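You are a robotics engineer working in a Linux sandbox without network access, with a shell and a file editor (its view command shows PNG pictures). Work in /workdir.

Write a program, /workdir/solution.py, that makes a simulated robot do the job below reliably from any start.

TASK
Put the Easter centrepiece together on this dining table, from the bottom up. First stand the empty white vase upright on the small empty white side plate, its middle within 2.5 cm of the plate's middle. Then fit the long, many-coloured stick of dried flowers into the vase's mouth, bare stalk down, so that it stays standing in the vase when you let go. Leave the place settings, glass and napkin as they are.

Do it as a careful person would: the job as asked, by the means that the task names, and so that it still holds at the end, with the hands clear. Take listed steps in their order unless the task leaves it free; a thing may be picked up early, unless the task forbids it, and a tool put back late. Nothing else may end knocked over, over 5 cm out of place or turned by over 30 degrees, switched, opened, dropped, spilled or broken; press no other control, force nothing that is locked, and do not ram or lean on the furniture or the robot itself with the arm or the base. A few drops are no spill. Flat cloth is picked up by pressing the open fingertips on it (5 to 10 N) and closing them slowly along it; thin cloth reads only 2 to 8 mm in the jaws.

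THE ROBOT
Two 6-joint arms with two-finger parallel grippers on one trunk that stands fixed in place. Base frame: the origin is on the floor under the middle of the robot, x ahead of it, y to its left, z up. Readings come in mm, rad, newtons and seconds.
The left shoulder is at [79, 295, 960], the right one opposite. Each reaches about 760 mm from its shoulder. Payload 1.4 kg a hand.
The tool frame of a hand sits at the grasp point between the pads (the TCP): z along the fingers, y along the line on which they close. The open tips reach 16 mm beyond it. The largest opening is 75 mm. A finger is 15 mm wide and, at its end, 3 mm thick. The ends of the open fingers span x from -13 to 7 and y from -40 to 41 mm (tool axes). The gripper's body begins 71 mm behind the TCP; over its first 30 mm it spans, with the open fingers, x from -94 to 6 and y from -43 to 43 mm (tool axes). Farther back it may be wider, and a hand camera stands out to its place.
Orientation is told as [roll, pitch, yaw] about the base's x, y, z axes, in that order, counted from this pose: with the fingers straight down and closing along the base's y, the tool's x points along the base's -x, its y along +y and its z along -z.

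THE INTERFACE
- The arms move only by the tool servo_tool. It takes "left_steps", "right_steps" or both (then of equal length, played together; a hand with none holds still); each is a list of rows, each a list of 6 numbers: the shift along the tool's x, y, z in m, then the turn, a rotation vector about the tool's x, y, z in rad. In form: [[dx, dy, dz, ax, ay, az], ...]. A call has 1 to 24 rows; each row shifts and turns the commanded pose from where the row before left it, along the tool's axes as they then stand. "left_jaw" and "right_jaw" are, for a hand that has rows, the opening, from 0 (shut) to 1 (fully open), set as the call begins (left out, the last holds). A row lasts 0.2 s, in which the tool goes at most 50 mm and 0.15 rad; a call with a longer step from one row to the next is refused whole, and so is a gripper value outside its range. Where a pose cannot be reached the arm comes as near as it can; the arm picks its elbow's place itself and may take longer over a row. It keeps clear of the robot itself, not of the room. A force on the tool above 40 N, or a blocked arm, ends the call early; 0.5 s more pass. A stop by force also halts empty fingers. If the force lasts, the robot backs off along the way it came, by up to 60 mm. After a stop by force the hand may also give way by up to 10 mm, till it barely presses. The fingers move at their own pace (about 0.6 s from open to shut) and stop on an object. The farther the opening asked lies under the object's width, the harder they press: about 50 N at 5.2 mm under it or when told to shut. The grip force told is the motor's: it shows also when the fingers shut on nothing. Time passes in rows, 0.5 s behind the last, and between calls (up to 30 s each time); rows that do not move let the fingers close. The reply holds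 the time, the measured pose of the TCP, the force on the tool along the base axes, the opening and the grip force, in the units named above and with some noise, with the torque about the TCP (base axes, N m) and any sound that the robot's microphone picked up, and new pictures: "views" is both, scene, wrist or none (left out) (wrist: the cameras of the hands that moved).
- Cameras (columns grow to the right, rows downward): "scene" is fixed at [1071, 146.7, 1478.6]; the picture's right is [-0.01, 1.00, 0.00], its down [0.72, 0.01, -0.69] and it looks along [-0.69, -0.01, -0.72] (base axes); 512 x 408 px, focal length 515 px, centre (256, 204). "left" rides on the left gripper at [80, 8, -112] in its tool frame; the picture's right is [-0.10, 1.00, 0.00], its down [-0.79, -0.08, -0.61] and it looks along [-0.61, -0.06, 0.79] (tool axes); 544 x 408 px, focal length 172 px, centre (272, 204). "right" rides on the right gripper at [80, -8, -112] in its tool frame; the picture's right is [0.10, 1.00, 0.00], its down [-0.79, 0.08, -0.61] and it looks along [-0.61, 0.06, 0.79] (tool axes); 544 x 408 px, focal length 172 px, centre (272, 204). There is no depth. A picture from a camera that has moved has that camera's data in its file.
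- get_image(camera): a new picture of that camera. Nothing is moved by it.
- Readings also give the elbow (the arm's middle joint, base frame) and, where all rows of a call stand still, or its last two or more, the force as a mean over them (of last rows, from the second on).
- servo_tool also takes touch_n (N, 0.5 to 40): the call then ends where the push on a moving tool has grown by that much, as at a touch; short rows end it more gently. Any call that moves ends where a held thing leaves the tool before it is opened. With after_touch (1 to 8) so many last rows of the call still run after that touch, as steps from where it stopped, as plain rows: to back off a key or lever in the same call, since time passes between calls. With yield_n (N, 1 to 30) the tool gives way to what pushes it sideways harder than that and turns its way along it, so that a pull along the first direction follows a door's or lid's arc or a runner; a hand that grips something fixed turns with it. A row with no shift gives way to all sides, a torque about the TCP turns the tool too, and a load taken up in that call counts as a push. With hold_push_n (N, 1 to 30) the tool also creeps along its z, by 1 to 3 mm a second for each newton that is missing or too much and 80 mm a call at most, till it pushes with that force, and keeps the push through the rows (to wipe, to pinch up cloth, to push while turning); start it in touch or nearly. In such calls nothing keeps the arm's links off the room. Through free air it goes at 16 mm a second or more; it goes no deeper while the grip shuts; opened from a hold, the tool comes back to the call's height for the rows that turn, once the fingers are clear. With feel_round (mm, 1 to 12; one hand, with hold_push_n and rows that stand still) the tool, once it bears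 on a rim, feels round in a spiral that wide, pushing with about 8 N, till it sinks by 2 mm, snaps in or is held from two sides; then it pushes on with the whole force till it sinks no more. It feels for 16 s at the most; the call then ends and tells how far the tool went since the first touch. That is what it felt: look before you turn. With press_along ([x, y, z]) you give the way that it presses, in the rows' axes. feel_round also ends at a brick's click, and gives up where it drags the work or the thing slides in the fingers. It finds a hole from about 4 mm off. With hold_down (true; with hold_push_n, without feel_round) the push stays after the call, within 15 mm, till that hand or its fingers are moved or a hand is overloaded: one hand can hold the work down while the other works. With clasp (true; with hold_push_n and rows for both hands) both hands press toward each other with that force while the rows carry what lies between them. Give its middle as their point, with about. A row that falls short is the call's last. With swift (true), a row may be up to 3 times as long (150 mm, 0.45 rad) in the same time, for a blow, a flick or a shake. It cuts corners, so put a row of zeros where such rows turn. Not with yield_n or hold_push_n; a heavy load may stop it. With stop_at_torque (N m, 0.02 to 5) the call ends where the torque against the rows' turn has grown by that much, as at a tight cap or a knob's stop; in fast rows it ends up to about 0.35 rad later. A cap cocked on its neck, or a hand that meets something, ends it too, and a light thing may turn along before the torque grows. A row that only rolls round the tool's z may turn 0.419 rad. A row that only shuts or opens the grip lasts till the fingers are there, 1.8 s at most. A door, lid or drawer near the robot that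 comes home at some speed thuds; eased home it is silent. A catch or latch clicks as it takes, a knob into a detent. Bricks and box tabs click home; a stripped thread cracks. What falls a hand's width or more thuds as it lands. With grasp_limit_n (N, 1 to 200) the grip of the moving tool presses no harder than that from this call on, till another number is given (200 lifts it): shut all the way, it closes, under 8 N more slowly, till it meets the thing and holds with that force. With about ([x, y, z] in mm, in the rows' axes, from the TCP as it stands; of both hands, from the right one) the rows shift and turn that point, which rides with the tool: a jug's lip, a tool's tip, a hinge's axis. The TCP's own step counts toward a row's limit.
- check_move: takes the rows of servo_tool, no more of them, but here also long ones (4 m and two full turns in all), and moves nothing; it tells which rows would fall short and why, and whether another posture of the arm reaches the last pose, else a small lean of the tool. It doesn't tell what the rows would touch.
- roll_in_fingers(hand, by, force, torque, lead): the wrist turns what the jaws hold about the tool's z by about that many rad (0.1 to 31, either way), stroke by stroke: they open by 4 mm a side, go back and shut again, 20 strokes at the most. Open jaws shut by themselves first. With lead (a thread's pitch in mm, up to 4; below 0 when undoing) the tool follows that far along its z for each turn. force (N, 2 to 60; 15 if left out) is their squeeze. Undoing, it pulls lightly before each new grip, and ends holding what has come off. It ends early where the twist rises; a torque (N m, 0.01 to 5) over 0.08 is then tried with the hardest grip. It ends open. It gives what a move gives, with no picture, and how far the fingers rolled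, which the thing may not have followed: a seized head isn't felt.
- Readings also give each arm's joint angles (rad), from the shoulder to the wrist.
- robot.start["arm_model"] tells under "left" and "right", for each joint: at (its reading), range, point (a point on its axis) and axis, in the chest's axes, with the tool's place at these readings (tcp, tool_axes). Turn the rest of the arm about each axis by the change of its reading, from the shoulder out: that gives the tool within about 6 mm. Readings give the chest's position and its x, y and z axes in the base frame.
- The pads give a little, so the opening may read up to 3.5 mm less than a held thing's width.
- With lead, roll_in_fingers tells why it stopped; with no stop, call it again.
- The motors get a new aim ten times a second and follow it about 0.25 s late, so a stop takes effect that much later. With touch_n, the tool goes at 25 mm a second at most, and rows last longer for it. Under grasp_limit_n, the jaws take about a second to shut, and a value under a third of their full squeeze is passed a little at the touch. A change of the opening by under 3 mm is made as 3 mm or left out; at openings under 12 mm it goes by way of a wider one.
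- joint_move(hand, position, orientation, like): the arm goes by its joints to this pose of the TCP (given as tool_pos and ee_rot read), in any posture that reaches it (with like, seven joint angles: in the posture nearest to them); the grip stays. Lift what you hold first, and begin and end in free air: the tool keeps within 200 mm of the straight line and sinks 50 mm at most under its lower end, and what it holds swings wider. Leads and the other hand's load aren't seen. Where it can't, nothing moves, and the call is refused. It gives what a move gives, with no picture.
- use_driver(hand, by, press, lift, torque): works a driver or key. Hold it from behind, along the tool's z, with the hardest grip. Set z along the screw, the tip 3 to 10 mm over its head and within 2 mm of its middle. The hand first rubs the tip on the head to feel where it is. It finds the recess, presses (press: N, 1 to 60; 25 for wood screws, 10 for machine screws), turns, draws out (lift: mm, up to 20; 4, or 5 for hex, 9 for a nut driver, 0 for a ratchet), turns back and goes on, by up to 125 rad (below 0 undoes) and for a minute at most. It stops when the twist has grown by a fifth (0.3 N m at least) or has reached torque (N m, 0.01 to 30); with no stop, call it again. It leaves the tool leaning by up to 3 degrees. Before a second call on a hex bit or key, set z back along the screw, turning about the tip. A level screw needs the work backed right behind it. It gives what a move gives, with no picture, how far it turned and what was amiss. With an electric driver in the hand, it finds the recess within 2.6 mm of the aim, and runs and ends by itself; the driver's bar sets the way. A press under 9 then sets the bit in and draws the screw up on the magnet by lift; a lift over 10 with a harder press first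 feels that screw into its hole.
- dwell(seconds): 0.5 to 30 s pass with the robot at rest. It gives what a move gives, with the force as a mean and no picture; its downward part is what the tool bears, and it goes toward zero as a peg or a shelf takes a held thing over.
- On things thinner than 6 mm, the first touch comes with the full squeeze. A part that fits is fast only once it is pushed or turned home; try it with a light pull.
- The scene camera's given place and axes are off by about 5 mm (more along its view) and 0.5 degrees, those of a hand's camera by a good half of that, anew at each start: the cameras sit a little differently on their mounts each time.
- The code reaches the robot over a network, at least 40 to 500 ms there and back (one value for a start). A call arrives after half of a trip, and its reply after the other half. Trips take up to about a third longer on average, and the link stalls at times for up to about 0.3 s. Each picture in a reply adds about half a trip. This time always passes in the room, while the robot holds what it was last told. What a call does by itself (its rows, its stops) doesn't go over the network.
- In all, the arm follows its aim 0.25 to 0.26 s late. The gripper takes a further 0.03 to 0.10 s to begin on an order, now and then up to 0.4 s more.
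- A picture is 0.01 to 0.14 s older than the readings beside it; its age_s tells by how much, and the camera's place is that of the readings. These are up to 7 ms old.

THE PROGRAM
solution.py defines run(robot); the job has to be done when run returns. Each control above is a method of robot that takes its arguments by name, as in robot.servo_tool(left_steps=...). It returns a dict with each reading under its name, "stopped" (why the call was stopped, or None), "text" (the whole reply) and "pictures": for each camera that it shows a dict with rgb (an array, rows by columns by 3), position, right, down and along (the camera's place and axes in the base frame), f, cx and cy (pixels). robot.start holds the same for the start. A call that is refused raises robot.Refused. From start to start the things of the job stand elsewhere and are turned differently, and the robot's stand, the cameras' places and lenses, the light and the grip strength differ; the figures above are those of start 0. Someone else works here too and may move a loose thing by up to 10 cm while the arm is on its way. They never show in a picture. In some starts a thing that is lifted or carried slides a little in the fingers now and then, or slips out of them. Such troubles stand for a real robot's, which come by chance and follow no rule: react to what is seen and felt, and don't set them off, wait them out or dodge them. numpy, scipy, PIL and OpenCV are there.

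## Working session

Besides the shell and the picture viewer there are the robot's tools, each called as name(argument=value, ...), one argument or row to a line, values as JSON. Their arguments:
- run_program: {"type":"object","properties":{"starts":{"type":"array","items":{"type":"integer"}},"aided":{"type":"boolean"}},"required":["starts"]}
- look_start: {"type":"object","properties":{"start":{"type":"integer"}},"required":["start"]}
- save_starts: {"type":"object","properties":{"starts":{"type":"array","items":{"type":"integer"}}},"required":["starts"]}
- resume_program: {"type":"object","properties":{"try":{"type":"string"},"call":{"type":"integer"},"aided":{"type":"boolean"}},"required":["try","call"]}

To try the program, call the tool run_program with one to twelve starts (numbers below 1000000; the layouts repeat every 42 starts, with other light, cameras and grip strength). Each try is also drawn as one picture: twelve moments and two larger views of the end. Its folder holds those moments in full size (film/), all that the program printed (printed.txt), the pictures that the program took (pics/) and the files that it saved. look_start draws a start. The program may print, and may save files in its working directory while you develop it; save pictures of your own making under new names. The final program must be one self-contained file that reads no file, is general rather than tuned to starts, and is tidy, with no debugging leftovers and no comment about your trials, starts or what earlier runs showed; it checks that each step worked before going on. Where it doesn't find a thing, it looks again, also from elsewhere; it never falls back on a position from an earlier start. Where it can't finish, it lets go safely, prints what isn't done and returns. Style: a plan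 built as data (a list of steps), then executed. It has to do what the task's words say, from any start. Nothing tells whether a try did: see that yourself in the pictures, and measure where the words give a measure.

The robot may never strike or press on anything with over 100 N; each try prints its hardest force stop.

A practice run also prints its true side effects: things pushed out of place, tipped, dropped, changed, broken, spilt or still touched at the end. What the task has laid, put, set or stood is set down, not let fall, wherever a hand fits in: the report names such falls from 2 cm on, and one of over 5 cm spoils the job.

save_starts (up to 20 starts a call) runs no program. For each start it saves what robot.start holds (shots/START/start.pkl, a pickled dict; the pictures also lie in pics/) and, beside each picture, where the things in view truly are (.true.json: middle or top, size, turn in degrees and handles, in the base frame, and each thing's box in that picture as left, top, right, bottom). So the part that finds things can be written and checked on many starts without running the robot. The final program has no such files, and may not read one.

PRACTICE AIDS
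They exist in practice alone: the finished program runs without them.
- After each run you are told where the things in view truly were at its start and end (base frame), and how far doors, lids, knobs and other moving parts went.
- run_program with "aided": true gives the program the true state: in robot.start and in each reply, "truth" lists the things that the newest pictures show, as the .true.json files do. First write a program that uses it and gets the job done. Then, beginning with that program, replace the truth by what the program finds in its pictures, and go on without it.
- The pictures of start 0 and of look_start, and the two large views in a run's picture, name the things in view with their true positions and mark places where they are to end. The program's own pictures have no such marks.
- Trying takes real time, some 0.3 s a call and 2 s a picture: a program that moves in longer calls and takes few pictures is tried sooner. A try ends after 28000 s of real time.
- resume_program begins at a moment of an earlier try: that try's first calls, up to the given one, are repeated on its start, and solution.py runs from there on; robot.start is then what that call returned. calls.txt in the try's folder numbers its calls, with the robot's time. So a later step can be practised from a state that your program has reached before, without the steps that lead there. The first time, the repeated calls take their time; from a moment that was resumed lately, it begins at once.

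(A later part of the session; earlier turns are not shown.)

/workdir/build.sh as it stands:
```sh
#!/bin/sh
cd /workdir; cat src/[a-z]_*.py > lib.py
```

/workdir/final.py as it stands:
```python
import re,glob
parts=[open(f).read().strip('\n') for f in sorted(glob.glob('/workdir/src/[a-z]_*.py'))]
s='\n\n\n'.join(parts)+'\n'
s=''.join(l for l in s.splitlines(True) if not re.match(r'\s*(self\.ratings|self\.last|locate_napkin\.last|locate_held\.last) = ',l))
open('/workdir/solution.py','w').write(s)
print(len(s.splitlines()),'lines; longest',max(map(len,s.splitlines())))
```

```bash
cd /workdir && cat src/c_vision.py; cat t62.py; cat t36.py
```

```text
# -------------------------------------------------------------------- vision

EDGE_BINS, EDGE_REACH = 12, 51  # ways that an edge can face; pixels from which it is felt
UNSEEN = 0.25
# Colour name: hue range in degrees, least saturation, least brightness.
COLOURS = {"runner": (135, 195, 0.18, 10), "purple": (240, 300, 0.2, 25), "magenta": (320, 358, 0.42, 25),
           "leaf": (65, 120, 0.35, 15), "straw": (26, 56, 0.24, 55), "daffodil": (25, 56, 0.62, 45)}

# The straight edges of a finger's outline as its hand's camera sees it, in the tool frame; y counts from the pad.
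FINGER_EDGES = np.array([[[-45.5, 2.2, -29.8], [-7.5, -0.1, 11.1]], [[7.2, 2.6, 12.2], [7, 6.8, -10.2]],
                         [[7, 8.7, -16.2], [7.2, 19.4, -42.1]]])

Eye = namedtuple("Eye", "position axes")


def ramp(x, low, high):
    return np.clip((x - low) / (high - low), 0, 1)


def as_bytes(share):
    return np.rint(255 * np.clip(share, 0, 1)).astype(np.uint8)


def in_camera(eye, points):
    return (points - eye.position[:, None]) @ eye.axes.transpose(0, 2, 1)


class View:
    """A picture as colour maps and directed edges, with the camera that took it."""

    def __init__(self, camera, shot, joints=None):
        self.camera, self.joints = camera, joints
        self.told = self.eye = Eye(np.array([shot["position"]], float),
                                   np.array([[shot["right"], shot["down"], shot["along"]]], float))
        self.focal, self.centre = float(shot["f"]), np.array([shot["cx"], shot["cy"]], float) - 0.5
        image = self.white_balanced(np.asarray(shot["rgb"], np.float32)[..., :3])
        self.height, self.width = image.shape[:2]
        hue, saturation, value = cv2.split(cv2.cvtColor(cv2.GaussianBlur(image, (0, 0), 0.8), cv2.COLOR_RGB2HSV))
        maps = {name: ramp(hue, low - 5, low + 5) * ramp(hue, high + 5, high - 5)
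                * ramp(saturation, least - 0.05, least + 0.05) * ramp(value, 0.8 * dim, 1.2 * dim)
                for name, (low, high, least, dim) in COLOURS.items()}
        maps.update(pale=ramp(saturation, 0.28, 0.18) * ramp(value, 55, 80), light=image[..., 1] / 255,
                    dark=ramp(value, 60, 35) * (1 - maps["runner"]))
        self.maps = {name: as_bytes(share) for name, share in maps.items()}
        robot = (value < 55) & (saturation * value < 9)
        self.hidden = cv2.dilate(cv2.morphologyEx(robot.astype(np.uint8), cv2.MORPH_OPEN, np.ones((7, 7))),
                                 np.ones((5, 5))) > 0
        self.edges = self.edge_distances(image.mean(2))

    @staticmethod
    def white_balanced(image):
        brightness, top = image.mean(2), image.max(2)
        greyish = (np.ptp(image, axis=2) < 0.3 * top) & (top < 250) & (top > 5)
        if greyish.sum() < 100:
            return image
        white = np.median(image[greyish & (brightness >= np.percentile(brightness[greyish], 70))], axis=0)
        return image * (200 / white)

    def edge_distances(self, grey):
        """For each way that an edge can brighten: the distance to the nearest such edge of something pale."""
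        smooth = cv2.GaussianBlur(grey, (0, 0), 0.9)
        dx, dy = (cv2.Sobel(smooth, cv2.CV_32F, *order) for order in ((1, 0), (0, 1)))
        edges = cv2.Canny((4 * dx).astype(np.int16), (4 * dy).astype(np.int16), 60, 130, L2gradient=True) > 0
        edges &= (cv2.dilate(self.maps["pale"], np.ones((5, 5))) > 127) & ~self.hidden
        way = np.arctan2(dy, dx)
        gaps = (as_bytes(~(edges & (np.cos(way - a) > 0.9))) for a in np.arange(EDGE_BINS) * 2 * np.pi / EDGE_BINS)
        return np.array([as_bytes(cv2.distanceTransform(gap, cv2.DIST_L2, 5) / EDGE_REACH) for gap in gaps])

    def project(self, eye, points):
        local = in_camera(eye, points)
        return self.centre + self.focal * local[..., :2] / np.maximum(local[..., 2:], 1e-3)

    def on_level(self, pixels, z):
        """Where the rays through these pixels meet a level plane."""
        (position,), (axes,) = self.eye
        rays = np.c_[(pixels - self.centre) / self.focal, np.ones(len(pixels))] @ axes
        return position + rays * ((z - position[2]) / np.minimum(rays[:, 2:], -1e-3))

    def indices(self, pixels):
        column = np.clip(pixels[..., 0] + 0.5, 0, self.width - 1).astype(np.intp)
        row = np.clip(pixels[..., 1] + 0.5, 0, self.height - 1).astype(np.intp)
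        return row, column, (column > 0) & (column < self.width - 1) & (row > 0) & (row < self.height - 1)

    @lru_cache(maxsize=180)
    def blurred(self, name, blur):
        return cv2.GaussianBlur(self.maps[name], (0, 0), blur)

    def colour(self, name, pixels, blur):
        shares = self.blurred(name, max(0.5, round(2 * blur) / 2))
        flat = np.clip(pixels, -50, 5000).reshape(len(pixels), -1, 2).astype(np.float32)
        return cv2.remap(shares, flat, None, cv2.INTER_LINEAR).reshape(pixels.shape[:-1]) / 255

    def trace(self, eye, line, blur, darker=0.0):
        """How well each piece of a line lies on an edge that is brighter on its left."""
        pixels = self.project(eye, line)
        step = np.diff(pixels, axis=1)
        row, column, inside = self.indices(pixels[:, 1:] - step / 2)
        way = np.rint(np.arctan2(-step[..., 0], step[..., 1]) * (EDGE_BINS / 2 / np.pi)).astype(np.intp)
        nearness = 1 / (1 + (np.linspace(0, EDGE_REACH, 256) / blur) ** 2)
        fit = nearness[self.edges[way % EDGE_BINS, row, column]]
        if darker:
            fit = np.maximum(fit, darker * nearness[self.edges[(way + EDGE_BINS // 2) % EDGE_BINS, row, column]])
        return np.where(inside & ~self.hidden[row, column], fit, UNSEEN)


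def circle(centre, front, side, radius, angles):
    return centre[:, None] + radius * (np.cos(angles)[..., None] * front[:, None]
                                       + np.sin(angles)[..., None] * side[:, None])


def vase_fit(view, eye, vase, blur):
    """Rates upright or leaning vases by the two edges of the rim, the outline and the pale body."""
    foot, axis = np.broadcast_arrays(*vase, eye.position)[:2]
    to_eye = eye.position - foot
    level = to_eye - axis * dot(to_eye, axis)
    front = unit(level)
    side = np.cross(axis, front)
    mouth, whole = foot + VASE_HEIGHT * axis, np.linspace(0, 2 * np.pi, 29)
    half = np.arccos(np.clip(VASE_RADIUS / np.maximum(length(level), 1), 0, 1))[:, None]
    low, high = (circle(centre, front, side, radius, half * np.array([-1, 1]))
                 for centre, radius in ((foot, VASE_FOOT), (mouth, VASE_RADIUS)))
    flanks = low[:, :, None] + np.linspace(0.08, 0.97, 10)[:, None] * (high - low)[:, :, None]
    base = circle(foot + 4 * axis, front, side, VASE_FOOT, 0.9 * half * np.linspace(-1, 1, 13))
    edges = np.concatenate([
        view.trace(eye, circle(mouth, front, side, VASE_RADIUS, whole), blur, 0.6),
        view.trace(eye, circle(mouth, front, side, VASE_BORE, -whole), blur),
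        view.trace(eye, flanks[:, 0, ::-1], blur, 0.7),
        view.trace(eye, flanks[:, 1], blur, 0.7),
        view.trace(eye, base, blur, 0.7)], axis=1)
    body = np.concatenate([circle(foot + z * axis, front, side, VASE_RADIUS, 0.6 * half * np.linspace(-1, 1, 4))
                           for z in (20, 60, 100)], axis=1)
    return edges.mean(1) - 0.5 * view.colour("runner", view.project(eye, body), 1).mean(1)


def plate_fit(view, eye, centre, blur):
    """Rates side plates by their outline and their plain pale face."""
    centre = np.broadcast_arrays(centre, eye.position)[0] + PLATE_HEIGHT * UP
    front, side, whole = np.eye(3)[:1], np.eye(3)[1:2], np.linspace(0, 2 * np.pi, 49)
    outline = view.trace(eye, circle(centre, front, side, PLATE_RADIUS, whole), blur + 0.5)
    face, around = (view.project(eye, circle(centre, front, side, PLATE_RADIUS + gap, whole[::3])) for gap in (-12, 8))
    return (0.8 * outline.mean(1) - 0.5 * view.colour("runner", face, 1).mean(1)
            + 0.2 * view.colour("runner", around, 1).mean(1))


def stick_fit(view, eye, stick, blur):
    """Rates sticks by each band's colour on them against that colour beside them; from the head's end, petals look dark."""
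    tip, along = np.broadcast_arrays(*stick, eye.position)[:2]
    to_eye = eye.position - tip
    front = unit(to_eye - along * dot(to_eye, along))
    side = np.cross(along, front)
    end_on = 0.7 * ramp(dot(unit(to_eye - STICK_BALANCE * along), along), 0.5, 0.75)[..., None] * (along[:, 2:, None] > 0.5)
    total = weights = 0
    for name, start, end, radius in STICK_BANDS:
        count = int((end - start) / 7)
        places = start + (np.arange(count) + 0.5) * (end - start) / count
        across = np.array([[0.65, -0.75], [1, 0], [0.65, 0.75], [0, -1 - 5 / radius], [0, 1 + 5 / radius]]) * radius
        section = across[:, :1] * front[:, None] + across[:, 1:] * side[:, None]
        points = (tip[:, None] + places[:, None] * along[:, None])[:, :, None] + section[:, None]
        pixels = view.project(eye, points.reshape(len(tip), -1, 3)).reshape(len(tip), count, 5, 2)
        seen = view.colour(name, pixels, blur)
        if start and end_on.any():
            seen = np.maximum(seen, end_on * view.colour("dark", pixels, blur))
        weight = 0.6 if name == "straw" else 1.0
        total = total + weight * (seen[..., :3].mean(2) - seen[..., 3:].mean(2)).sum(1)
        weights += weight * count
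    return total / weights


def napkin_fit(view, eye, napkin, blur):
    """Rates standing napkins by the daffodils on their wings and the runner around their feet."""
    fold, inward = napkin.fold[:, None], heading(napkin.heading)[:, None]
    across = np.cross(UP, inward)
    wings = [NAPKIN_WING[0] * inward + sign * NAPKIN_WING[1] * across for sign in (-1, 1)]

    def mean(name, places):
        out, up = np.array(places).T[..., None]
        points = np.concatenate([fold + out * wing + up * NAPKIN_HEIGHT * UP for wing in wings], axis=1)
        return view.colour(name, view.project(eye, points), blur).mean(1)

    printed = [(a, b) for a in (0.2, 0.3, 0.4, 0.5, 0.6) for b in (0.12, 0.22, 0.32, 0.42, 0.52) if a + b < 0.86]
    border = [(a, b) for a in np.linspace(0.04, 0.85, 8) for b in (0.04, 0.92 - a)] + [(0.04, b) for b in (0.3, 0.6)]
    outside = [(a, b) for a in np.linspace(0, 1, 8) for b in (-0.07, 1.08 - a)]
    return (mean("daffodil", printed) - mean("daffodil", outside)
            - 0.7 * mean("runner", border) + 0.5 * mean("runner", outside))


def finger_fit(view, eye, pose, opening, blur):
    """Rates the places of a hand's camera by how much lighter its picture is just outside the fingers' outline."""
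    start, end = np.swapaxes(FINGER_EDGES + [0, opening / 2, 0], 0, 1)[:, :, None]
    lines, total = start + np.linspace(0, 1, 12)[:, None] * (end - start), 0
    for sign in (-1, 1):
        pixels = view.project(eye, in_base(pose, lines.reshape(1, -1, 3) * [1, sign, 1])).reshape(-1, *lines.shape[:2], 2)
        outward = sign * blur * unit(pixels[:, :, -1:] - pixels[:, :, :1])[..., ::-1] * [1, -1]
        step = view.colour("light", pixels + outward, 0.6 * blur) - view.colour("light", pixels - outward, 0.6 * blur)
        total = total + 16 * (step / np.sqrt(np.abs(step) + 0.02)).mean((1, 2))
    return total


def blur_at(progress, coarse):
    return coarse ** (1 - progress)


def best_of(rate, seeds, spread, coarse=3.0, keep=3, apart=30.0):
    """Refines the most promising seeds that lie apart; gives (parameters, rating) pairs, best first."""
    values = np.concatenate([rate(seeds[k:k + 1000], coarse) for k in range(0, len(seeds), 1000)])
    found = []
    for _ in range(keep):
        seed = seeds[values.argmax()]
        found.append(maximise(lambda x, progress: rate(x, blur_at(progress, coarse)), seed, spread,
                              rounds=4 + len(spread)))
        values = np.where(length(seeds[:, :2] - seed[:2]) < apart, -np.inf, values)
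        if not np.isfinite(values.max()):
            break
    return sorted(found, key=lambda f: -f[1])


def jointly(fit, views, thing, blur):
    return np.mean([fit(view, view.eye, thing, blur) for view in views], axis=0)


def spots(centre, reach, step):
    offsets = np.arange(-reach, reach + step / 2, step)
    points = np.stack(grid(offsets, offsets), -1)
    return centre[:2] + points[length(points) <= 1.01 * reach]


def tinted_pixels(view, name, count):
    pixels = np.argwhere(view.maps[name] > 150)[:, ::-1]
    return pixels[np.linspace(0, len(pixels) - 1, min(count, len(pixels))).astype(int)].astype(float)


def locate_leaning_vase(views, centre, plate):
    """The vase leans where one side of its foot rests on something, such as the plate's rising rim."""
    def vase(x):
        axis = unit(vector(x[..., 2], x[..., 3], 1))
        foot = x[..., :2] - VASE_HEIGHT * axis[..., :2]
        on_plate = length(foot + VASE_FOOT * unit(axis[..., :2]) - plate[:2]) < PLATE_RADIUS
        height = TABLE + PLATE_WELL * on_plate + VASE_FOOT * length(axis[..., :2])
        return Vase(vector(foot[..., 0], foot[..., 1], height), axis)
    mouths, leans = spots(centre, 28, 4), spots(np.zeros(2), 0.32, 0.08)
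    mouth, lean = grid(np.arange(len(mouths)), np.arange(len(leans)))
    x, rating = best_of(lambda x, blur: jointly(vase_fit, views, vase(x), blur), np.c_[mouths[mouth], leans[lean]],
                        [3, 3, 0.04, 0.04], keep=2, apart=6)[0]
    return vase(x), rating


def locate_vase(views, centre, reach, plate):
    """Off the plate the vase counts as upright, unless the pictures clearly show it leaning."""
    def vase(x):
        return Vase(vector(x[..., 0], x[..., 1], TABLE), UP)
    found = best_of(lambda x, blur: jointly(vase_fit, views, vase(x), blur), spots(centre, reach, 6), [4, 4])
    x, rating = found[0]
    leaning = max((locate_leaning_vase(views, place, plate) for place, value in found if value > 0.75 * rating),
                  key=lambda fit: fit[1])
    return leaning if length(x - plate[:2]) < PLATE_RADIUS or leaning[1] > rating + 0.12 else (vase(x), rating)


def locate_plate(views, centre, reach):
    def plate(x):
        return vector(x[..., 0], x[..., 1], TABLE)
    x, rating = best_of(lambda x, blur: jointly(plate_fit, views, plate(x), blur), spots(centre, reach, 7), [4, 4])[0]
    return plate(x), rating


def lying_stick(x):
    """From the place of its point of balance and its heading."""
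    along = heading(x[..., 2])
    return Stick(vector(x[..., 0], x[..., 1], TABLE + STICK_RADIUS) - STICK_BALANCE * along, along)


def lying_seeds(view):
    seeds = [np.zeros((1, 3))]
    for name, start, end, _ in STICK_BANDS[1:4]:
        places = view.on_level(tinted_pixels(view, name, 25), TABLE + 1.5 * STICK_RADIUS)
        index, angle = grid(np.arange(len(places)), degrees(0, 354, 6))
        seeds.append(np.c_[(places[index] + (STICK_BALANCE - (start + end) / 2) * heading(angle))[:, :2], angle])
    return np.concatenate(seeds)


def locate_lying_stick(views):
    x, rating = best_of(lambda x, blur: jointly(stick_fit, views, lying_stick(x), blur),
                        np.concatenate([lying_seeds(view) for view in views]), [6, 6, 0.05], keep=2, apart=15)[0]
    return lying_stick(x), rating


def locate_propped_stick(views, flat):
    """A fallen stick may rest on other things. To some camera it then looks like the flat one, but it is nearer."""
    def stick(x):
        along = unit(heading(x[..., 3]) + np.clip(x[..., 4:], -0.8, 0.8) * UP)
        return Stick(x[..., :3] - STICK_BALANCE * along, along)
    ends = flat.tip + (STICK_BALANCE + np.array([[[-80]], [[80]]])) * flat.along
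    rises, seeds = np.array(grid(np.arange(0, 150, 7), np.arange(0, 150, 7)))[..., None], []
    for view in views:
        rays = view.eye.position - ends
        first, last = ends + rises * rays / np.maximum(rays[..., 2:], 1)
        way = last - first
        seeds.append(np.c_[first + way / 2, bearing(way), way[:, 2] / np.maximum(length(way[:, :2]), 1)])
    x, rating = best_of(lambda x, blur: jointly(stick_fit, views, stick(x), blur), np.concatenate(seeds),
                        [8, 8, 8, 0.06, 0.06], coarse=5, apart=15)[0]
    return stick(x), rating


def locate_standing_stick(views, vase):
    def stick(x):
        return Stick(vase.foot + vector(x[..., 0], x[..., 1], VASE_FLOOR), unit(vector(x[..., 2], x[..., 3], 1)))
    azimuth, offset = grid(degrees(0, 355, 5), np.linspace(-38, 22, 9))
    way = heading(azimuth)[:, :2]
    seeds = np.c_[offset[:, None] * way, ((VASE_BORE - STICK_RADIUS - offset) / VASE_HEIGHT)[:, None] * way]
    x, rating = best_of(lambda x, blur: jointly(stick_fit, views, stick(x), blur), seeds, [5, 5, 0.04, 0.04], keep=2)[0]
    return stick(x), rating


def locate_stick(views, vase, handled):
    """Until it has been handled the stick is not propped, and then only if the pictures clearly show it so."""
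    sticks = [locate_lying_stick(views)] + ([locate_standing_stick(views, vase)] if vase else [])
    if handled:
        propped, rating = locate_propped_stick(views, sticks[0][0])
        if (propped.tip + STICK_BALANCE * propped.along)[2] > TABLE + STICK_RADIUS + 12:
            sticks.append((propped, rating - 0.08))
    return max(sticks, key=lambda stick: stick[1])


def lies_flat(stick):
    return stick.along[2] == 0


def locate_held(views, side, fit, pose, held, play):
    """Where a thing lies in the tool's frame after it may have swivelled and slid, and how far off the hand is.

    The hand's own camera shows the first; the other two show both together.
    """
    spread = np.r_[0.025, play.swivel / 8, 0.025, play.slide / 5, 1.5, play.slide / 5, 5, 5, 5]

    def moved(x):
        turned = spin(x[..., :3])
        return type(held)(apply(turned, held[0] + x[..., 3:6]), turned @ held[1])

    def ratings(x, blur):
        origin, axis = carried(pose, moved(x))
        return np.array([fit(view, view.eye, type(held)(origin + x[:, 6:] * (view.camera != side), axis), blur)
                         for view in views])

    swivel, slide = grid(np.arange(-play.swivel, play.swivel, 0.03), np.linspace(-play.slide, play.slide, 9))
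    seeds = np.c_[np.outer(swivel, [0, 1, 0]), np.outer(slide, held[1]), np.zeros((len(slide), 3))]
    x, _ = best_of(lambda x, blur: ratings(x, blur).mean(0) - 0.006 * np.log1p((x / spread) ** 2).sum(1),
                   seeds, spread * [1, 0.5, 1, 1, 1, 1, 1, 1, 1], coarse=5, keep=2, apart=0.1)[0]
    locate_held.last = np.round(ratings(x[None], 1)[:, 0], 2), np.round(x[:3], 2), np.round(x[3:])
    return moved(x), x[6:], ratings(x[None], 1)


def locate_napkin(views, centre, reach):
    """The standing napkin near a place, or None where the pictures leave it in doubt."""
    def napkin(x):
        return Napkin(vector(x[..., 0], x[..., 1], TABLE), x[..., 2])
    places = np.concatenate([view.on_level(tinted_pixels(view, "daffodil", 100), TABLE + 50) for view in views])
    places = places[length(places[:, :2] - centre[:2]) < reach]
    if not len(places):
        return None
    index, angle, sign = grid(np.arange(0, len(places), 1 + len(places) // 200), degrees(0, 345, 15), [-1, 1])
    wing = NAPKIN_WING[0] * heading(angle) + (sign * NAPKIN_WING[1])[:, None] * heading(angle + np.pi / 2)
    seeds = np.c_[(places[index] - 0.35 * wing)[:, :2], angle]
    (best, rating), *others = best_of(lambda x, blur: jointly(napkin_fit, views, napkin(x), blur + 0.5), seeds,
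                                      [10, 10, 0.15], keep=8, apart=30)
    rivals = [value for x, value in others if length(x[:2] - best[:2]) > 30 or np.cos(x[2] - best[2]) < 0.9]
    locate_napkin.last = best, rating, rivals[:1]
    return napkin(best) if rating > 1.12 * max(rivals + [0.12]) else None


def bare_runner(views, points):
    """Whether some picture shows nothing but the runner under each point."""
    points = (points * [1, 1, 0] + TABLE * UP)[None]
    return np.max([view.colour("runner", view.project(view.eye, points), 1)[0] for view in views], axis=0) > 0.5


def runner_middle(view, plate):
    """The middle of the free runner around the plate: a place well away from the table's edges."""
    places = vector(*spots(plate, 450, 20).T, TABLE)
    return np.vstack([plate, places[bare_runner([view], places)]]).mean(0)
"""rebuild a Job at a logged look"""
from t60 import *
import lib
def job_at(run,n,after=True):
    looks=pickle.load(open(f'runs/{run}/looks.pkl','rb'));L=[l for l in looks if l['n']<=n][-1];L0=looks[0]
    class R: start=dict(L0['reply'],pictures={c:dict(sh,rgb=cv2.imdecode(sh['rgb'],-1)) for c,sh in L0['shots'].items()})
    job=Job(R);job.rig.errors=L['errors2' if after else 'errors'];job.rig.covariance=L['cov'];job.views=views_of(L,job.rig.errors)[1]
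    job.things=dict(L['things2' if after else 'things']);job.holding,job.held,job.seen=L['holding'],L['held'],L['seen']
    for a in job.arms.values(): a.reply=L['reply'];a.aim=a.read_joints()
    job.arm=job.arms.get(L['side']);job.middle=runner_middle([v for v in job.views if v.camera=='scene'][0],job.things['plate']);job.L=L
    return job
from t29 import *
import lib
def gs(g): return f's{g.place} w{g.way} ln{np.degrees(g.lean):.0f} ro{np.degrees(g.roll):.0f}'
b0=lib.bare_runner
for n in map(int,sys.argv[1:]):
    lib.bare_runner=b0
    job=mockjob(n);job.things['vase']=job.spot();job.middle=runner_middle([v for v in job.views if v.camera=='scene'][0],job.things['plate']);o=[]
    st=job.things['stick'];lib.bare_runner=lambda views,p:(p-st.tip)@st.along<280
    t0=time.time();m,dr=job.best_drags();o.append(f'{time.time()-t0:.1f}s')
    for (g,gl,D),a in dr:
        gaps=[int(job.room(a,stick=None).pose_gap(approach_poses(grip_pose(g._replace(lean=g.lean+t*(gl.lean-g.lean)),slid(job.things["stick"],t*D))),DRAG_OPENING)) for t in np.linspace(0,1,6)]
        o.append(f'| drag {D:.0f} {a.side[0]} gap {min(gaps)} {gs(g)}>{np.degrees(gl.lean):.0f}');job.things['stick']=slid(job.things['stick'],D)
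    m,g,a=job.best_pick(job.things['stick'])
    if g:
        P=grip_pose(g,job.things['stick'])
        o.append(f'| pick {a.side[0]} {m:.0f} {gs(g)} gap {job.room(a,stick=None).pose_gap([*approach_poses(P),hovering(P,STICK_LIFT)],STICK_OPENING):.0f} in {job.way_inward():.0f}')
    print(n,*o,flush=True)
```

```bash
cd /workdir && rm -rf src_v8 && cp -r src src_v8 && sh build.sh && python3 final.py && cp solution.py good_v8.py && wc solution.py && grep -n "ratings =\|\.last\|pickle\|open(\|truth" solution.py; python3 -c "import solution"; python3 -m pyflakes solution.py 2>/dev/null
```

```text
1709 lines; longest 126
 1709  9786 82768 solution.py
1453:        held, offset, ratings = self.locate_held(name)
1586:        arm.move_towards(raised(grip_pose(drag.last, self.things["stick"]), -DRAG_SINK), SLOW)
```

run_program(
  starts=[153,154,155,156,157,158,159,160,161,162,163,164],
)

```text
start 153: the program ran to its end; ended at 277 s after 137 calls; force stops 0; side effects: none; picture: runs/113_start153/film.png
truly, at the start (base frame, mm): vase middle [631.0, 179.0, 820.0], turned 146.0 degrees; side plate middle [488.0, -64.0, 768.0], turned 135.0 degrees; dried flower palm middle [429.0, 12.0, 775.0], turned -135.0 degrees; vase top [631.0, 179.0, 766.0], turned 146.0 degrees; folded daffodil napkin middle [374.0, 45.0, 837.0], turned -133.0 degrees; tall glass middle [352.0, 76.0, 828.0], turned 135.0 degrees; sausage slice middle [386.0, 353.0, 773.0], turned 135.0 degrees; soup plate middle [382.0, 322.0, 784.0], turned 126.0 degrees; glass charger plate middle [382.0, 325.0, 770.0], turned -154.0 degrees; boiled egg half middle [395.0, 309.0, 777.0], turned 39.0 degrees; fork middle [490.0, 498.0, 766.0], turned -48.0 degrees; soup spoon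 middle [206.0, 223.0, 766.0], turned -42.0 degrees; fork middle [682.0, -262.0, 766.0], turned 137.0 degrees
truly, at the end (base frame, mm): vase middle [491.0, -65.0, 824.0], turned 155.0 degrees; side plate middle [488.0, -64.0, 768.0], turned 135.0 degrees; dried flower palm middle [528.0, -27.0, 928.0], turned 43.0 degrees; vase top [491.0, -65.0, 770.0], turned 155.0 degrees; boiled egg half middle [395.0, 309.0, 777.0], turned 39.0 degrees; soup plate middle [382.0, 322.0, 784.0], turned 126.0 degrees; glass charger plate middle [382.0, 325.0, 770.0], turned -154.0 degrees; sausage slice middle [386.0, 353.0, 773.0], turned 135.0 degrees; tall glass middle [352.0, 76.0, 828.0], turned 135.0 degrees; folded daffodil napkin middle [374.0, 45.0, 837.0], turned -133.0 degrees; soup spoon middle [206.0, 223.0, 766.0], turned -42.0 degrees; fork middle [490.0, 498.0, 766.0], turned -48.0 degrees; fork middle [682.0, -262.0, 766.0], turned 137.0 degrees; tall glass middle [789.0, 504.0, 828.0], turned 135.0 degrees
Setback: the vase is no longer where it was

start 154: the program ran to its end; ended at 343 s after 185 calls; force stops 0; side effects: none; picture: runs/113_start154/film.png
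truly, at the start (base frame, mm): vase middle [612.0, 217.0, 820.0], turned -34.0 degrees; side plate middle [453.0, -28.0, 768.0], turned 135.0 degrees; dried flower palm middle [394.0, 47.0, 775.0], turned -135.0 degrees; folded daffodil napkin middle [338.0, 80.0, 837.0], turned -133.0 degrees; tall glass middle [317.0, 111.0, 828.0], turned 135.0 degrees; boiled egg half middle [360.0, 344.0, 777.0], turned 39.0 degrees; soup plate middle [346.0, 357.0, 784.0], turned 126.0 degrees; soup spoon middle [171.0, 258.0, 766.0], turned -42.0 degrees; glass charger plate middle [346.0, 361.0, 770.0], turned -154.0 degrees; sausage slice middle [351.0, 388.0, 773.0], turned 135.0 degrees; fork middle [455.0, 534.0, 766.0], turned -48.0 degrees; fork middle [647.0, -226.0, 766.0], turned 137.0 degrees
truly, at the end (base frame, mm): vase middle [454.0, -30.0, 824.0], turned -59.0 degrees; side plate middle [453.0, -28.0, 768.0], turned 135.0 degrees; dried flower palm middle [443.0, -80.0, 927.0], turned -103.0 degrees; vase top [454.0, -30.0, 770.0], turned -59.0 degrees; boiled egg half middle [360.0, 344.0, 777.0], turned 39.0 degrees; folded daffodil napkin middle [338.0, 80.0, 837.0], turned -133.0 degrees; tall glass middle [317.0, 111.0, 828.0], turned 135.0 degrees; soup plate middle [346.0, 357.0, 784.0], turned 126.0 degrees; glass charger plate middle [346.0, 361.0, 770.0], turned -154.0 degrees; sausage slice middle [351.0, 388.0, 773.0], turned 135.0 degrees; fork middle [455.0, 534.0, 766.0], turned -48.0 degrees; fork middle [647.0, -226.0, 766.0], turned 137.0 degrees; sausage slice middle [759.0, -22.0, 773.0], turned 135.0 degrees; tall glass middle [753.0, 540.0, 828.0], turned 135.0 degrees; folded daffodil napkin middle [782.0, 520.0, 837.0], turned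 -140.0 degrees; soup plate middle [758.0, -49.0, 784.0], turned -70.0 degrees
Setback: the stick cannot be stood in the vase

start 155: the program ran to its end; ended at 340 s after 191 calls; force stops 0; side effects: none; picture: runs/113_start155/film.png
truly, at the start (base frame, mm): vase middle [622.0, 233.0, 820.0], turned 45.0 degrees; side plate middle [453.0, -28.0, 768.0], turned 135.0 degrees; dried flower palm middle [394.0, 47.0, 775.0], turned -135.0 degrees; vase top [622.0, 233.0, 766.0], turned 45.0 degrees; tall glass middle [317.0, 111.0, 828.0], turned 135.0 degrees; folded daffodil napkin middle [338.0, 80.0, 837.0], turned -133.0 degrees; soup spoon middle [171.0, 258.0, 766.0], turned -42.0 degrees; boiled egg half middle [360.0, 344.0, 777.0], turned 39.0 degrees; soup plate middle [346.0, 357.0, 784.0], turned 126.0 degrees; glass charger plate middle [346.0, 361.0, 770.0], turned -154.0 degrees; sausage slice middle [351.0, 388.0, 773.0], turned 135.0 degrees; fork middle [647.0, -226.0, 766.0], turned 137.0 degrees
truly, at the end (base frame, mm): vase middle [454.0, -31.0, 824.0], turned 26.0 degrees; side plate middle [453.0, -28.0, 768.0], turned 135.0 degrees; dried flower palm middle [436.0, -81.0, 926.0], turned -111.0 degrees; vase top [454.0, -31.0, 770.0], turned 26.0 degrees; boiled egg half middle [360.0, 344.0, 777.0], turned 39.0 degrees; folded daffodil napkin middle [338.0, 80.0, 837.0], turned -133.0 degrees; tall glass middle [317.0, 111.0, 828.0], turned 135.0 degrees; soup plate middle [346.0, 357.0, 784.0], turned 126.0 degrees; glass charger plate middle [346.0, 361.0, 770.0], turned -154.0 degrees; sausage slice middle [351.0, 388.0, 773.0], turned 135.0 degrees; fork middle [455.0, 534.0, 766.0], turned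 -48.0 degrees; fork middle [647.0, -226.0, 766.0], turned 137.0 degrees; sausage slice middle [759.0, -22.0, 773.0], turned 135.0 degrees; soup spoon middle [171.0, 258.0, 766.0], turned -42.0 degrees; tall glass middle [753.0, 540.0, 828.0], turned 135.0 degrees; folded daffodil napkin middle [782.0, 520.0, 837.0], turned -140.0 degrees
Setback: the stick cannot be stood in the vase

start 156: the program ran to its end; ended at 524 s after 266 calls; force stops 0; side effects: none; picture: runs/113_start156/film.png
truly, at the start (base frame, mm): vase middle [781.0, 228.0, 820.0], turned -137.0 degrees; side plate middle [559.0, -64.0, 768.0], turned 135.0 degrees; dried flower palm middle [500.0, 12.0, 775.0], turned -135.0 degrees; vase top [781.0, 228.0, 766.0], turned -137.0 degrees; soup spoon middle [277.0, 223.0, 766.0], turned -42.0 degrees; tall glass middle [423.0, 76.0, 828.0], turned 135.0 degrees; folded daffodil napkin middle [444.0, 45.0, 837.0], turned -133.0 degrees; soup plate middle [452.0, 322.0, 784.0], turned 126.0 degrees; boiled egg half middle [466.0, 309.0, 777.0], turned 39.0 degrees; glass charger plate middle [453.0, 325.0, 770.0], turned -154.0 degrees; sausage slice middle [457.0, 353.0, 773.0], turned 135.0 degrees; fork middle [561.0, 498.0, 766.0], turned -48.0 degrees
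truly, at the end (base frame, mm): vase middle [564.0, -65.0, 826.0], turned -177.0 degrees; side plate middle [559.0, -64.0, 768.0], turned 135.0 degrees; dried flower palm middle [594.0, -20.0, 928.0], turned 54.0 degrees; vase top [566.0, -67.0, 772.0], turned -177.0 degrees; boiled egg half middle [466.0, 309.0, 777.0], turned 39.0 degrees; soup plate middle [452.0, 322.0, 784.0], turned 126.0 degrees; glass charger plate middle [453.0, 325.0, 770.0], turned -154.0 degrees; sausage slice middle [457.0, 353.0, 773.0], turned 135.0 degrees; soup spoon middle [277.0, 223.0, 766.0], turned -42.0 degrees; tall glass middle [423.0, 76.0, 828.0], turned 135.0 degrees; folded daffodil napkin middle [444.0, 45.0, 837.0], turned -133.0 degrees; fork middle [561.0, 498.0, 766.0], turned -48.0 degrees; fork middle [753.0, -262.0, 766.0], turned 137.0 degrees
Setback: the fingers have too little hold on the stick
Setback: the fingers have too little hold on the stick

start 157: the program ran to its end; ended at 260 s after 129 calls; force stops 0; side effects: none; picture: runs/113_start157/film.png
truly, at the start (base frame, mm): vase middle [703.0, 216.0, 820.0], turned 40.0 degrees; side plate middle [488.0, -64.0, 768.0], turned 135.0 degrees; dried flower palm middle [429.0, 12.0, 775.0], turned -135.0 degrees; folded daffodil napkin middle [374.0, 45.0, 837.0], turned -133.0 degrees; tall glass middle [352.0, 76.0, 828.0], turned 135.0 degrees; soup spoon middle [206.0, 223.0, 766.0], turned -42.0 degrees; boiled egg half middle [395.0, 309.0, 777.0], turned 39.0 degrees; soup plate middle [382.0, 322.0, 784.0], turned 126.0 degrees; glass charger plate middle [382.0, 325.0, 770.0], turned -154.0 degrees; sausage slice middle [386.0, 353.0, 773.0], turned 135.0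 degrees; fork middle [682.0, -262.0, 766.0], turned 137.0 degrees
truly, at the end (base frame, mm): vase middle [490.0, -66.0, 824.0], turned 20.0 degrees; side plate middle [488.0, -64.0, 768.0], turned 135.0 degrees; dried flower palm middle [522.0, -23.0, 928.0], turned 50.0 degrees; vase top [490.0, -66.0, 770.0], turned 20.0 degrees; boiled egg half middle [395.0, 309.0, 777.0], turned 39.0 degrees; soup plate middle [382.0, 322.0, 784.0], turned 126.0 degrees; glass charger plate middle [382.0, 325.0, 770.0], turned -154.0 degrees; sausage slice middle [386.0, 353.0, 773.0], turned 135.0 degrees; tall glass middle [352.0, 76.0, 828.0], turned 135.0 degrees; folded daffodil napkin middle [374.0, 45.0, 837.0], turned -133.0 degrees; fork middle [490.0, 498.0, 766.0], turned -48.0 degrees; soup spoon middle [206.0, 223.0, 766.0], turned -42.0 degrees; fork middle [682.0, -262.0, 766.0], turned 137.0 degrees; tall glass middle [789.0, 504.0, 828.0], turned 135.0 degrees

start 158: the program ran to its end; ended at 355 s after 188 calls; force stops 0; side effects: none; picture: runs/113_start158/film.png
truly, at the start (base frame, mm): vase middle [684.0, 273.0, 820.0], turned 144.0 degrees; side plate middle [488.0, 7.0, 768.0], turned 135.0 degrees; dried flower palm middle [429.0, 82.0, 775.0], turned -135.0 degrees; tall glass middle [352.0, 146.0, 828.0], turned 135.0 degrees; folded daffodil napkin middle [374.0, 115.0, 837.0], turned -133.0 degrees; soup spoon middle [206.0, 294.0, 766.0], turned -42.0 degrees; boiled egg half middle [395.0, 380.0, 777.0], turned 39.0 degrees; soup plate middle [382.0, 393.0, 784.0], turned 126.0 degrees; glass charger plate middle [382.0, 396.0, 770.0], turned -154.0 degrees; sausage slice middle [386.0, 424.0, 773.0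], turned 135.0 degrees; fork middle [490.0, 569.0, 766.0], turned -48.0 degrees
truly, at the end (base frame, mm): vase middle [488.0, 3.0, 824.0], turned 116.0 degrees; side plate middle [488.0, 7.0, 768.0], turned 135.0 degrees; dried flower palm middle [509.0, 52.0, 926.0], turned 68.0 degrees; vase top [488.0, 3.0, 770.0], turned 116.0 degrees; boiled egg half middle [395.0, 380.0, 777.0], turned 39.0 degrees; soup plate middle [382.0, 393.0, 784.0], turned 126.0 degrees; glass charger plate middle [382.0, 396.0, 770.0], turned -154.0 degrees; sausage slice middle [386.0, 424.0, 773.0], turned 135.0 degrees; tall glass middle [352.0, 146.0, 828.0], turned 135.0 degrees; soup spoon middle [206.0, 294.0, 766.0], turned -42.0 degrees; folded daffodil napkin middle [374.0, 115.0, 837.0], turned -133.0 degrees; fork middle [682.0, -191.0, 766.0], turned 137.0 degrees; fork middle [490.0, 569.0, 766.0], turned -48.0 degrees
Setback: the vase is no longer where it was
Setback: the fingers have too little hold on the stick

start 159: the program ran to its end; ended at 267 s after 134 calls; force stops 0; side effects: none; picture: runs/113_start159/film.png
truly, at the start (base frame, mm): vase middle [654.0, 186.0, 820.0], turned -123.0 degrees; side plate middle [488.0, -64.0, 768.0], turned 135.0 degrees; dried flower palm middle [429.0, 12.0, 775.0], turned -135.0 degrees; folded daffodil napkin middle [374.0, 45.0, 837.0], turned -133.0 degrees; tall glass middle [352.0, 76.0, 828.0], turned 135.0 degrees; soup spoon middle [206.0, 223.0, 766.0], turned -42.0 degrees; boiled egg half middle [395.0, 309.0, 777.0], turned 39.0 degrees; soup plate middle [382.0, 322.0, 784.0], turned 126.0 degrees; glass charger plate middle [382.0, 325.0, 770.0], turned -154.0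 degrees; sausage slice middle [386.0, 353.0, 773.0], turned 135.0 degrees
truly, at the end (base frame, mm): vase middle [489.0, -67.0, 824.0], turned -138.0 degrees; side plate middle [488.0, -64.0, 768.0], turned 135.0 degrees; dried flower palm middle [525.0, -27.0, 926.0], turned 46.0 degrees; vase top [489.0, -67.0, 770.0], turned -138.0 degrees; boiled egg half middle [395.0, 309.0, 777.0], turned 39.0 degrees; soup plate middle [382.0, 322.0, 784.0], turned 126.0 degrees; glass charger plate middle [382.0, 325.0, 770.0], turned -154.0 degrees; sausage slice middle [386.0, 353.0, 773.0], turned 135.0 degrees; tall glass middle [352.0, 76.0, 828.0], turned 135.0 degrees; folded daffodil napkin middle [374.0, 45.0, 837.0], turned -133.0 degrees; soup spoon middle [206.0, 223.0, 766.0], turned -42.0 degrees; fork middle [490.0, 498.0, 766.0], turned -48.0 degrees; fork middle [682.0, -262.0, 766.0], turned 137.0 degrees; tall glass middle [789.0, 504.0, 828.0], turned 135.0 degrees

start 160: the program ran to its end; ended at 369 s after 177 calls; force stops 0; side effects: none; picture: runs/113_start160/film.png
truly, at the start (base frame, mm): vase middle [609.0, 216.0, 820.0], turned 157.0 degrees; side plate middle [453.0, -28.0, 768.0], turned 135.0 degrees; dried flower palm middle [394.0, 47.0, 775.0], turned -135.0 degrees; folded daffodil napkin middle [338.0, 80.0, 837.0], turned -133.0 degrees; tall glass middle [317.0, 111.0, 828.0], turned 135.0 degrees; sausage slice middle [351.0, 388.0, 773.0], turned 135.0 degrees; soup plate middle [346.0, 357.0, 784.0], turned 126.0 degrees; glass charger plate middle [346.0, 361.0, 770.0], turned -154.0 degrees; boiled egg half middle [360.0, 344.0, 777.0], turned 39.0 degrees; fork middle [455.0, 534.0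, 766.0], turned -48.0 degrees; soup spoon middle [171.0, 258.0, 766.0], turned -42.0 degrees; fork middle [647.0, -226.0, 766.0], turned 137.0 degrees
truly, at the end (base frame, mm): vase middle [454.0, -32.0, 824.0], turned 145.0 degrees; side plate middle [453.0, -28.0, 768.0], turned 135.0 degrees; dried flower palm middle [427.0, -77.0, 926.0], turned -122.0 degrees; vase top [454.0, -32.0, 770.0], turned 145.0 degrees; boiled egg half middle [360.0, 344.0, 777.0], turned 39.0 degrees; soup plate middle [346.0, 357.0, 784.0], turned 126.0 degrees; glass charger plate middle [346.0, 361.0, 770.0], turned -154.0 degrees; sausage slice middle [351.0, 388.0, 773.0], turned 135.0 degrees; tall glass middle [317.0, 111.0, 828.0], turned 135.0 degrees; folded daffodil napkin middle [338.0, 81.0, 837.0], turned -133.0 degrees; fork middle [455.0, 534.0, 766.0], turned -48.0 degrees; soup spoon middle [171.0, 258.0, 766.0], turned -42.0 degrees; fork middle [647.0, -226.0, 766.0], turned 137.0 degrees; tall glass middle [753.0, 540.0, 828.0], turned 135.0 degrees; folded daffodil napkin middle [782.0, 520.0, 837.0], turned -140.0 degrees
Setback: the fingers have too little hold on the stick

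start 161: the program ran to its end; ended at 258 s after 121 calls; force stops 0; side effects: none; picture: runs/113_start161/film.png
truly, at the start (base frame, mm): vase middle [635.0, 243.0, 820.0], turned -50.0 degrees; side plate middle [453.0, -28.0, 768.0], turned 135.0 degrees; dried flower palm middle [394.0, 47.0, 775.0], turned -135.0 degrees; folded daffodil napkin middle [338.0, 80.0, 837.0], turned -133.0 degrees; tall glass middle [317.0, 111.0, 828.0], turned 135.0 degrees; boiled egg half middle [360.0, 344.0, 777.0], turned 39.0 degrees; soup plate middle [346.0, 357.0, 784.0], turned 126.0 degrees; glass charger plate middle [346.0, 361.0, 770.0], turned -154.0 degrees; soup spoon middle [171.0, 258.0, 766.0], turned -42.0 degrees; sausage slice middle [351.0, 388.0, 773.0], turned 135.0 degrees; fork middle [455.0, 534.0, 766.0], turned -48.0 degrees
truly, at the end (base frame, mm): vase middle [453.0, -31.0, 824.0], turned -65.0 degrees; side plate middle [453.0, -28.0, 768.0], turned 135.0 degrees; dried flower palm middle [489.0, 8.0, 928.0], turned 45.0 degrees; vase top [453.0, -31.0, 770.0], turned -65.0 degrees; boiled egg half middle [360.0, 344.0, 777.0], turned 39.0 degrees; soup plate middle [346.0, 357.0, 784.0], turned 126.0 degrees; glass charger plate middle [346.0, 361.0, 770.0], turned -154.0 degrees; sausage slice middle [351.0, 388.0, 773.0], turned 135.0 degrees; tall glass middle [317.0, 111.0, 828.0], turned 135.0 degrees; folded daffodil napkin middle [338.0, 80.0, 837.0], turned -133.0 degrees; fork middle [455.0, 534.0, 766.0], turned -48.0 degrees; soup spoon middle [171.0, 258.0, 766.0], turned -42.0 degrees; fork middle [647.0, -226.0, 766.0], turned 137.0 degrees; tall glass middle [753.0, 540.0, 828.0], turned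 135.0 degrees; folded daffodil napkin middle [782.0, 520.0, 837.0], turned -140.0 degrees
Setback: the vase is no longer where it was

start 162: the program ran to its end; ended at 304 s after 134 calls; force stops 0; side effects: easter palm was dropped, not set down; picture: runs/113_start162/film.png
truly, at the start (base frame, mm): vase middle [723.0, 175.0, 820.0], turned -137.0 degrees; side plate middle [559.0, -64.0, 768.0], turned 135.0 degrees; dried flower palm middle [500.0, 12.0, 775.0], turned -135.0 degrees; soup spoon middle [277.0, 223.0, 766.0], turned -42.0 degrees; folded daffodil napkin middle [444.0, 45.0, 837.0], turned -133.0 degrees; tall glass middle [423.0, 76.0, 828.0], turned 135.0 degrees; soup plate middle [452.0, 322.0, 784.0], turned 126.0 degrees; boiled egg half middle [466.0, 309.0, 777.0], turned 39.0 degrees; glass charger plate middle [453.0, 325.0, 770.0], turned -154.0 degrees; sausage slice middle [457.0, 353.0, 773.0], turned 135.0 degrees
truly, at the end (base frame, mm): vase middle [561.0, -66.0, 824.0], turned -152.0 degrees; side plate middle [559.0, -64.0, 768.0], turned 135.0 degrees; dried flower palm middle [768.0, -122.0, 819.0], turned 16.0 degrees; vase top [561.0, -66.0, 770.0], turned -152.0 degrees; boiled egg half middle [466.0, 309.0, 777.0], turned 39.0 degrees; soup plate middle [452.0, 322.0, 784.0], turned 126.0 degrees; glass charger plate middle [453.0, 325.0, 770.0], turned -154.0 degrees; sausage slice middle [457.0, 353.0, 773.0], turned 135.0 degrees; tall glass middle [423.0, 76.0, 828.0], turned 135.0 degrees; folded daffodil napkin middle [444.0, 45.0, 837.0], turned -133.0 degrees; fork middle [561.0, 498.0, 766.0], turned -48.0 degrees; soup spoon middle [277.0, 223.0, 766.0], turned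 -42.0 degrees; fork middle [753.0, -262.0, 766.0], turned 137.0 degrees; tall glass middle [859.0, 504.0, 828.0], turned 135.0 degrees; folded daffodil napkin middle [888.0, 485.0, 837.0], turned -140.0 degrees
Setback: the stick has slipped out of the fingers
Setback: the stick is where no hand can take it
Setback: the stick is where no hand can take it
Setback: the stick is where no hand can take it
Setback: the stick is where no hand can take it
Setback: the stick is where no hand can take it
Setback: the stick is where no hand can take it
Setback: the stick is where no hand can take it
Setback: the stick is where no hand can take it
Setback: the stick is where no hand can take it
Setback: the stick is where no hand can take it
Setback: the stick is where no hand can take it
Setback: the stick is where no hand can take it
Setback: the stick is where no hand can take it
Setback: the stick is where no hand can take it
Not done: stand the flower stick in the vase

start 163: the program ran to its end; ended at 343 s after 148 calls; force stops 0; side effects: none; picture: runs/113_start163/film.png
truly, at the start (base frame, mm): vase middle [675.0, 267.0, 820.0], turned -32.0 degrees; side plate middle [453.0, -28.0, 768.0], turned 135.0 degrees; dried flower palm middle [394.0, 47.0, 775.0], turned -135.0 degrees; folded daffodil napkin middle [338.0, 80.0, 837.0], turned -133.0 degrees; tall glass middle [317.0, 111.0, 828.0], turned 135.0 degrees; boiled egg half middle [360.0, 344.0, 777.0], turned 39.0 degrees; soup plate middle [346.0, 357.0, 784.0], turned 126.0 degrees; glass charger plate middle [346.0, 361.0, 770.0], turned -154.0 degrees; soup spoon middle [171.0, 258.0, 766.0], turned -42.0 degrees; sausage slice middle [351.0, 388.0, 773.0], turned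 135.0 degrees; fork middle [455.0, 534.0, 766.0], turned -48.0 degrees
truly, at the end (base frame, mm): vase middle [453.0, -32.0, 824.0], turned -32.0 degrees; side plate middle [453.0, -28.0, 768.0], turned 135.0 degrees; dried flower palm middle [482.0, 13.0, 925.0], turned 58.0 degrees; vase top [453.0, -32.0, 770.0], turned -32.0 degrees; boiled egg half middle [360.0, 344.0, 777.0], turned 39.0 degrees; soup plate middle [346.0, 357.0, 784.0], turned 126.0 degrees; glass charger plate middle [346.0, 361.0, 770.0], turned -154.0 degrees; sausage slice middle [351.0, 388.0, 773.0], turned 135.0 degrees; tall glass middle [317.0, 111.0, 828.0], turned 135.0 degrees; folded daffodil napkin middle [338.0, 80.0, 837.0], turned -133.0 degrees; fork middle [455.0, 534.0, 766.0], turned -48.0 degrees; soup spoon middle [171.0, 258.0, 766.0], turned -42.0 degrees; fork middle [647.0, -226.0, 766.0], turned 137.0 degrees; tall glass middle [753.0, 540.0, 828.0], turned 135.0 degrees; folded daffodil napkin middle [782.0, 520.0, 837.0], turned -140.0 degrees
Setback: stopped in row 20 (left hand): the held thing left the tool; the commanded pose is now the measured one

start 164: the program ran to its end; ended at 256 s after 134 calls; force stops 0; side effects: none; picture: runs/113_start164/film.png
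truly, at the start (base frame, mm): vase middle [646.0, 164.0, 820.0], turned -54.0 degrees; side plate middle [488.0, -64.0, 768.0], turned 135.0 degrees; dried flower palm middle [429.0, 12.0, 775.0], turned -135.0 degrees; folded daffodil napkin middle [374.0, 45.0, 837.0], turned -133.0 degrees; tall glass middle [352.0, 76.0, 828.0], turned 135.0 degrees; sausage slice middle [386.0, 353.0, 773.0], turned 135.0 degrees; soup plate middle [382.0, 322.0, 784.0], turned 126.0 degrees; glass charger plate middle [382.0, 325.0, 770.0], turned -154.0 degrees; boiled egg half middle [395.0, 309.0, 777.0], turned 39.0 degrees; fork middle [490.0, 498.0, 766.0], turned -48.0 degrees; soup spoon middle [206.0, 223.0, 766.0], turned -42.0 degrees
truly, at the end (base frame, mm): vase middle [489.0, -64.0, 824.0], turned -90.0 degrees; side plate middle [488.0, -64.0, 768.0], turned 135.0 degrees; dried flower palm middle [527.0, -27.0, 926.0], turned 43.0 degrees; vase top [489.0, -64.0, 770.0], turned -90.0 degrees; boiled egg half middle [395.0, 309.0, 777.0], turned 39.0 degrees; soup plate middle [382.0, 322.0, 784.0], turned 126.0 degrees; glass charger plate middle [382.0, 325.0, 770.0], turned -154.0 degrees; sausage slice middle [386.0, 353.0, 773.0], turned 135.0 degrees; tall glass middle [352.0, 76.0, 828.0], turned 135.0 degrees; folded daffodil napkin middle [374.0, 45.0, 837.0], turned -133.0 degrees; fork middle [490.0, 498.0, 766.0], turned -48.0 degrees; soup spoon middle [206.0, 223.0, 766.0], turned -42.0 degrees; fork middle [682.0, -262.0, 766.0], turned 137.0 degrees; tall glass middle [789.0, 504.0, 828.0], turned 135.0 degrees; folded daffodil napkin middle [817.0, 485.0, 837.0], turned -140.0 degrees
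```

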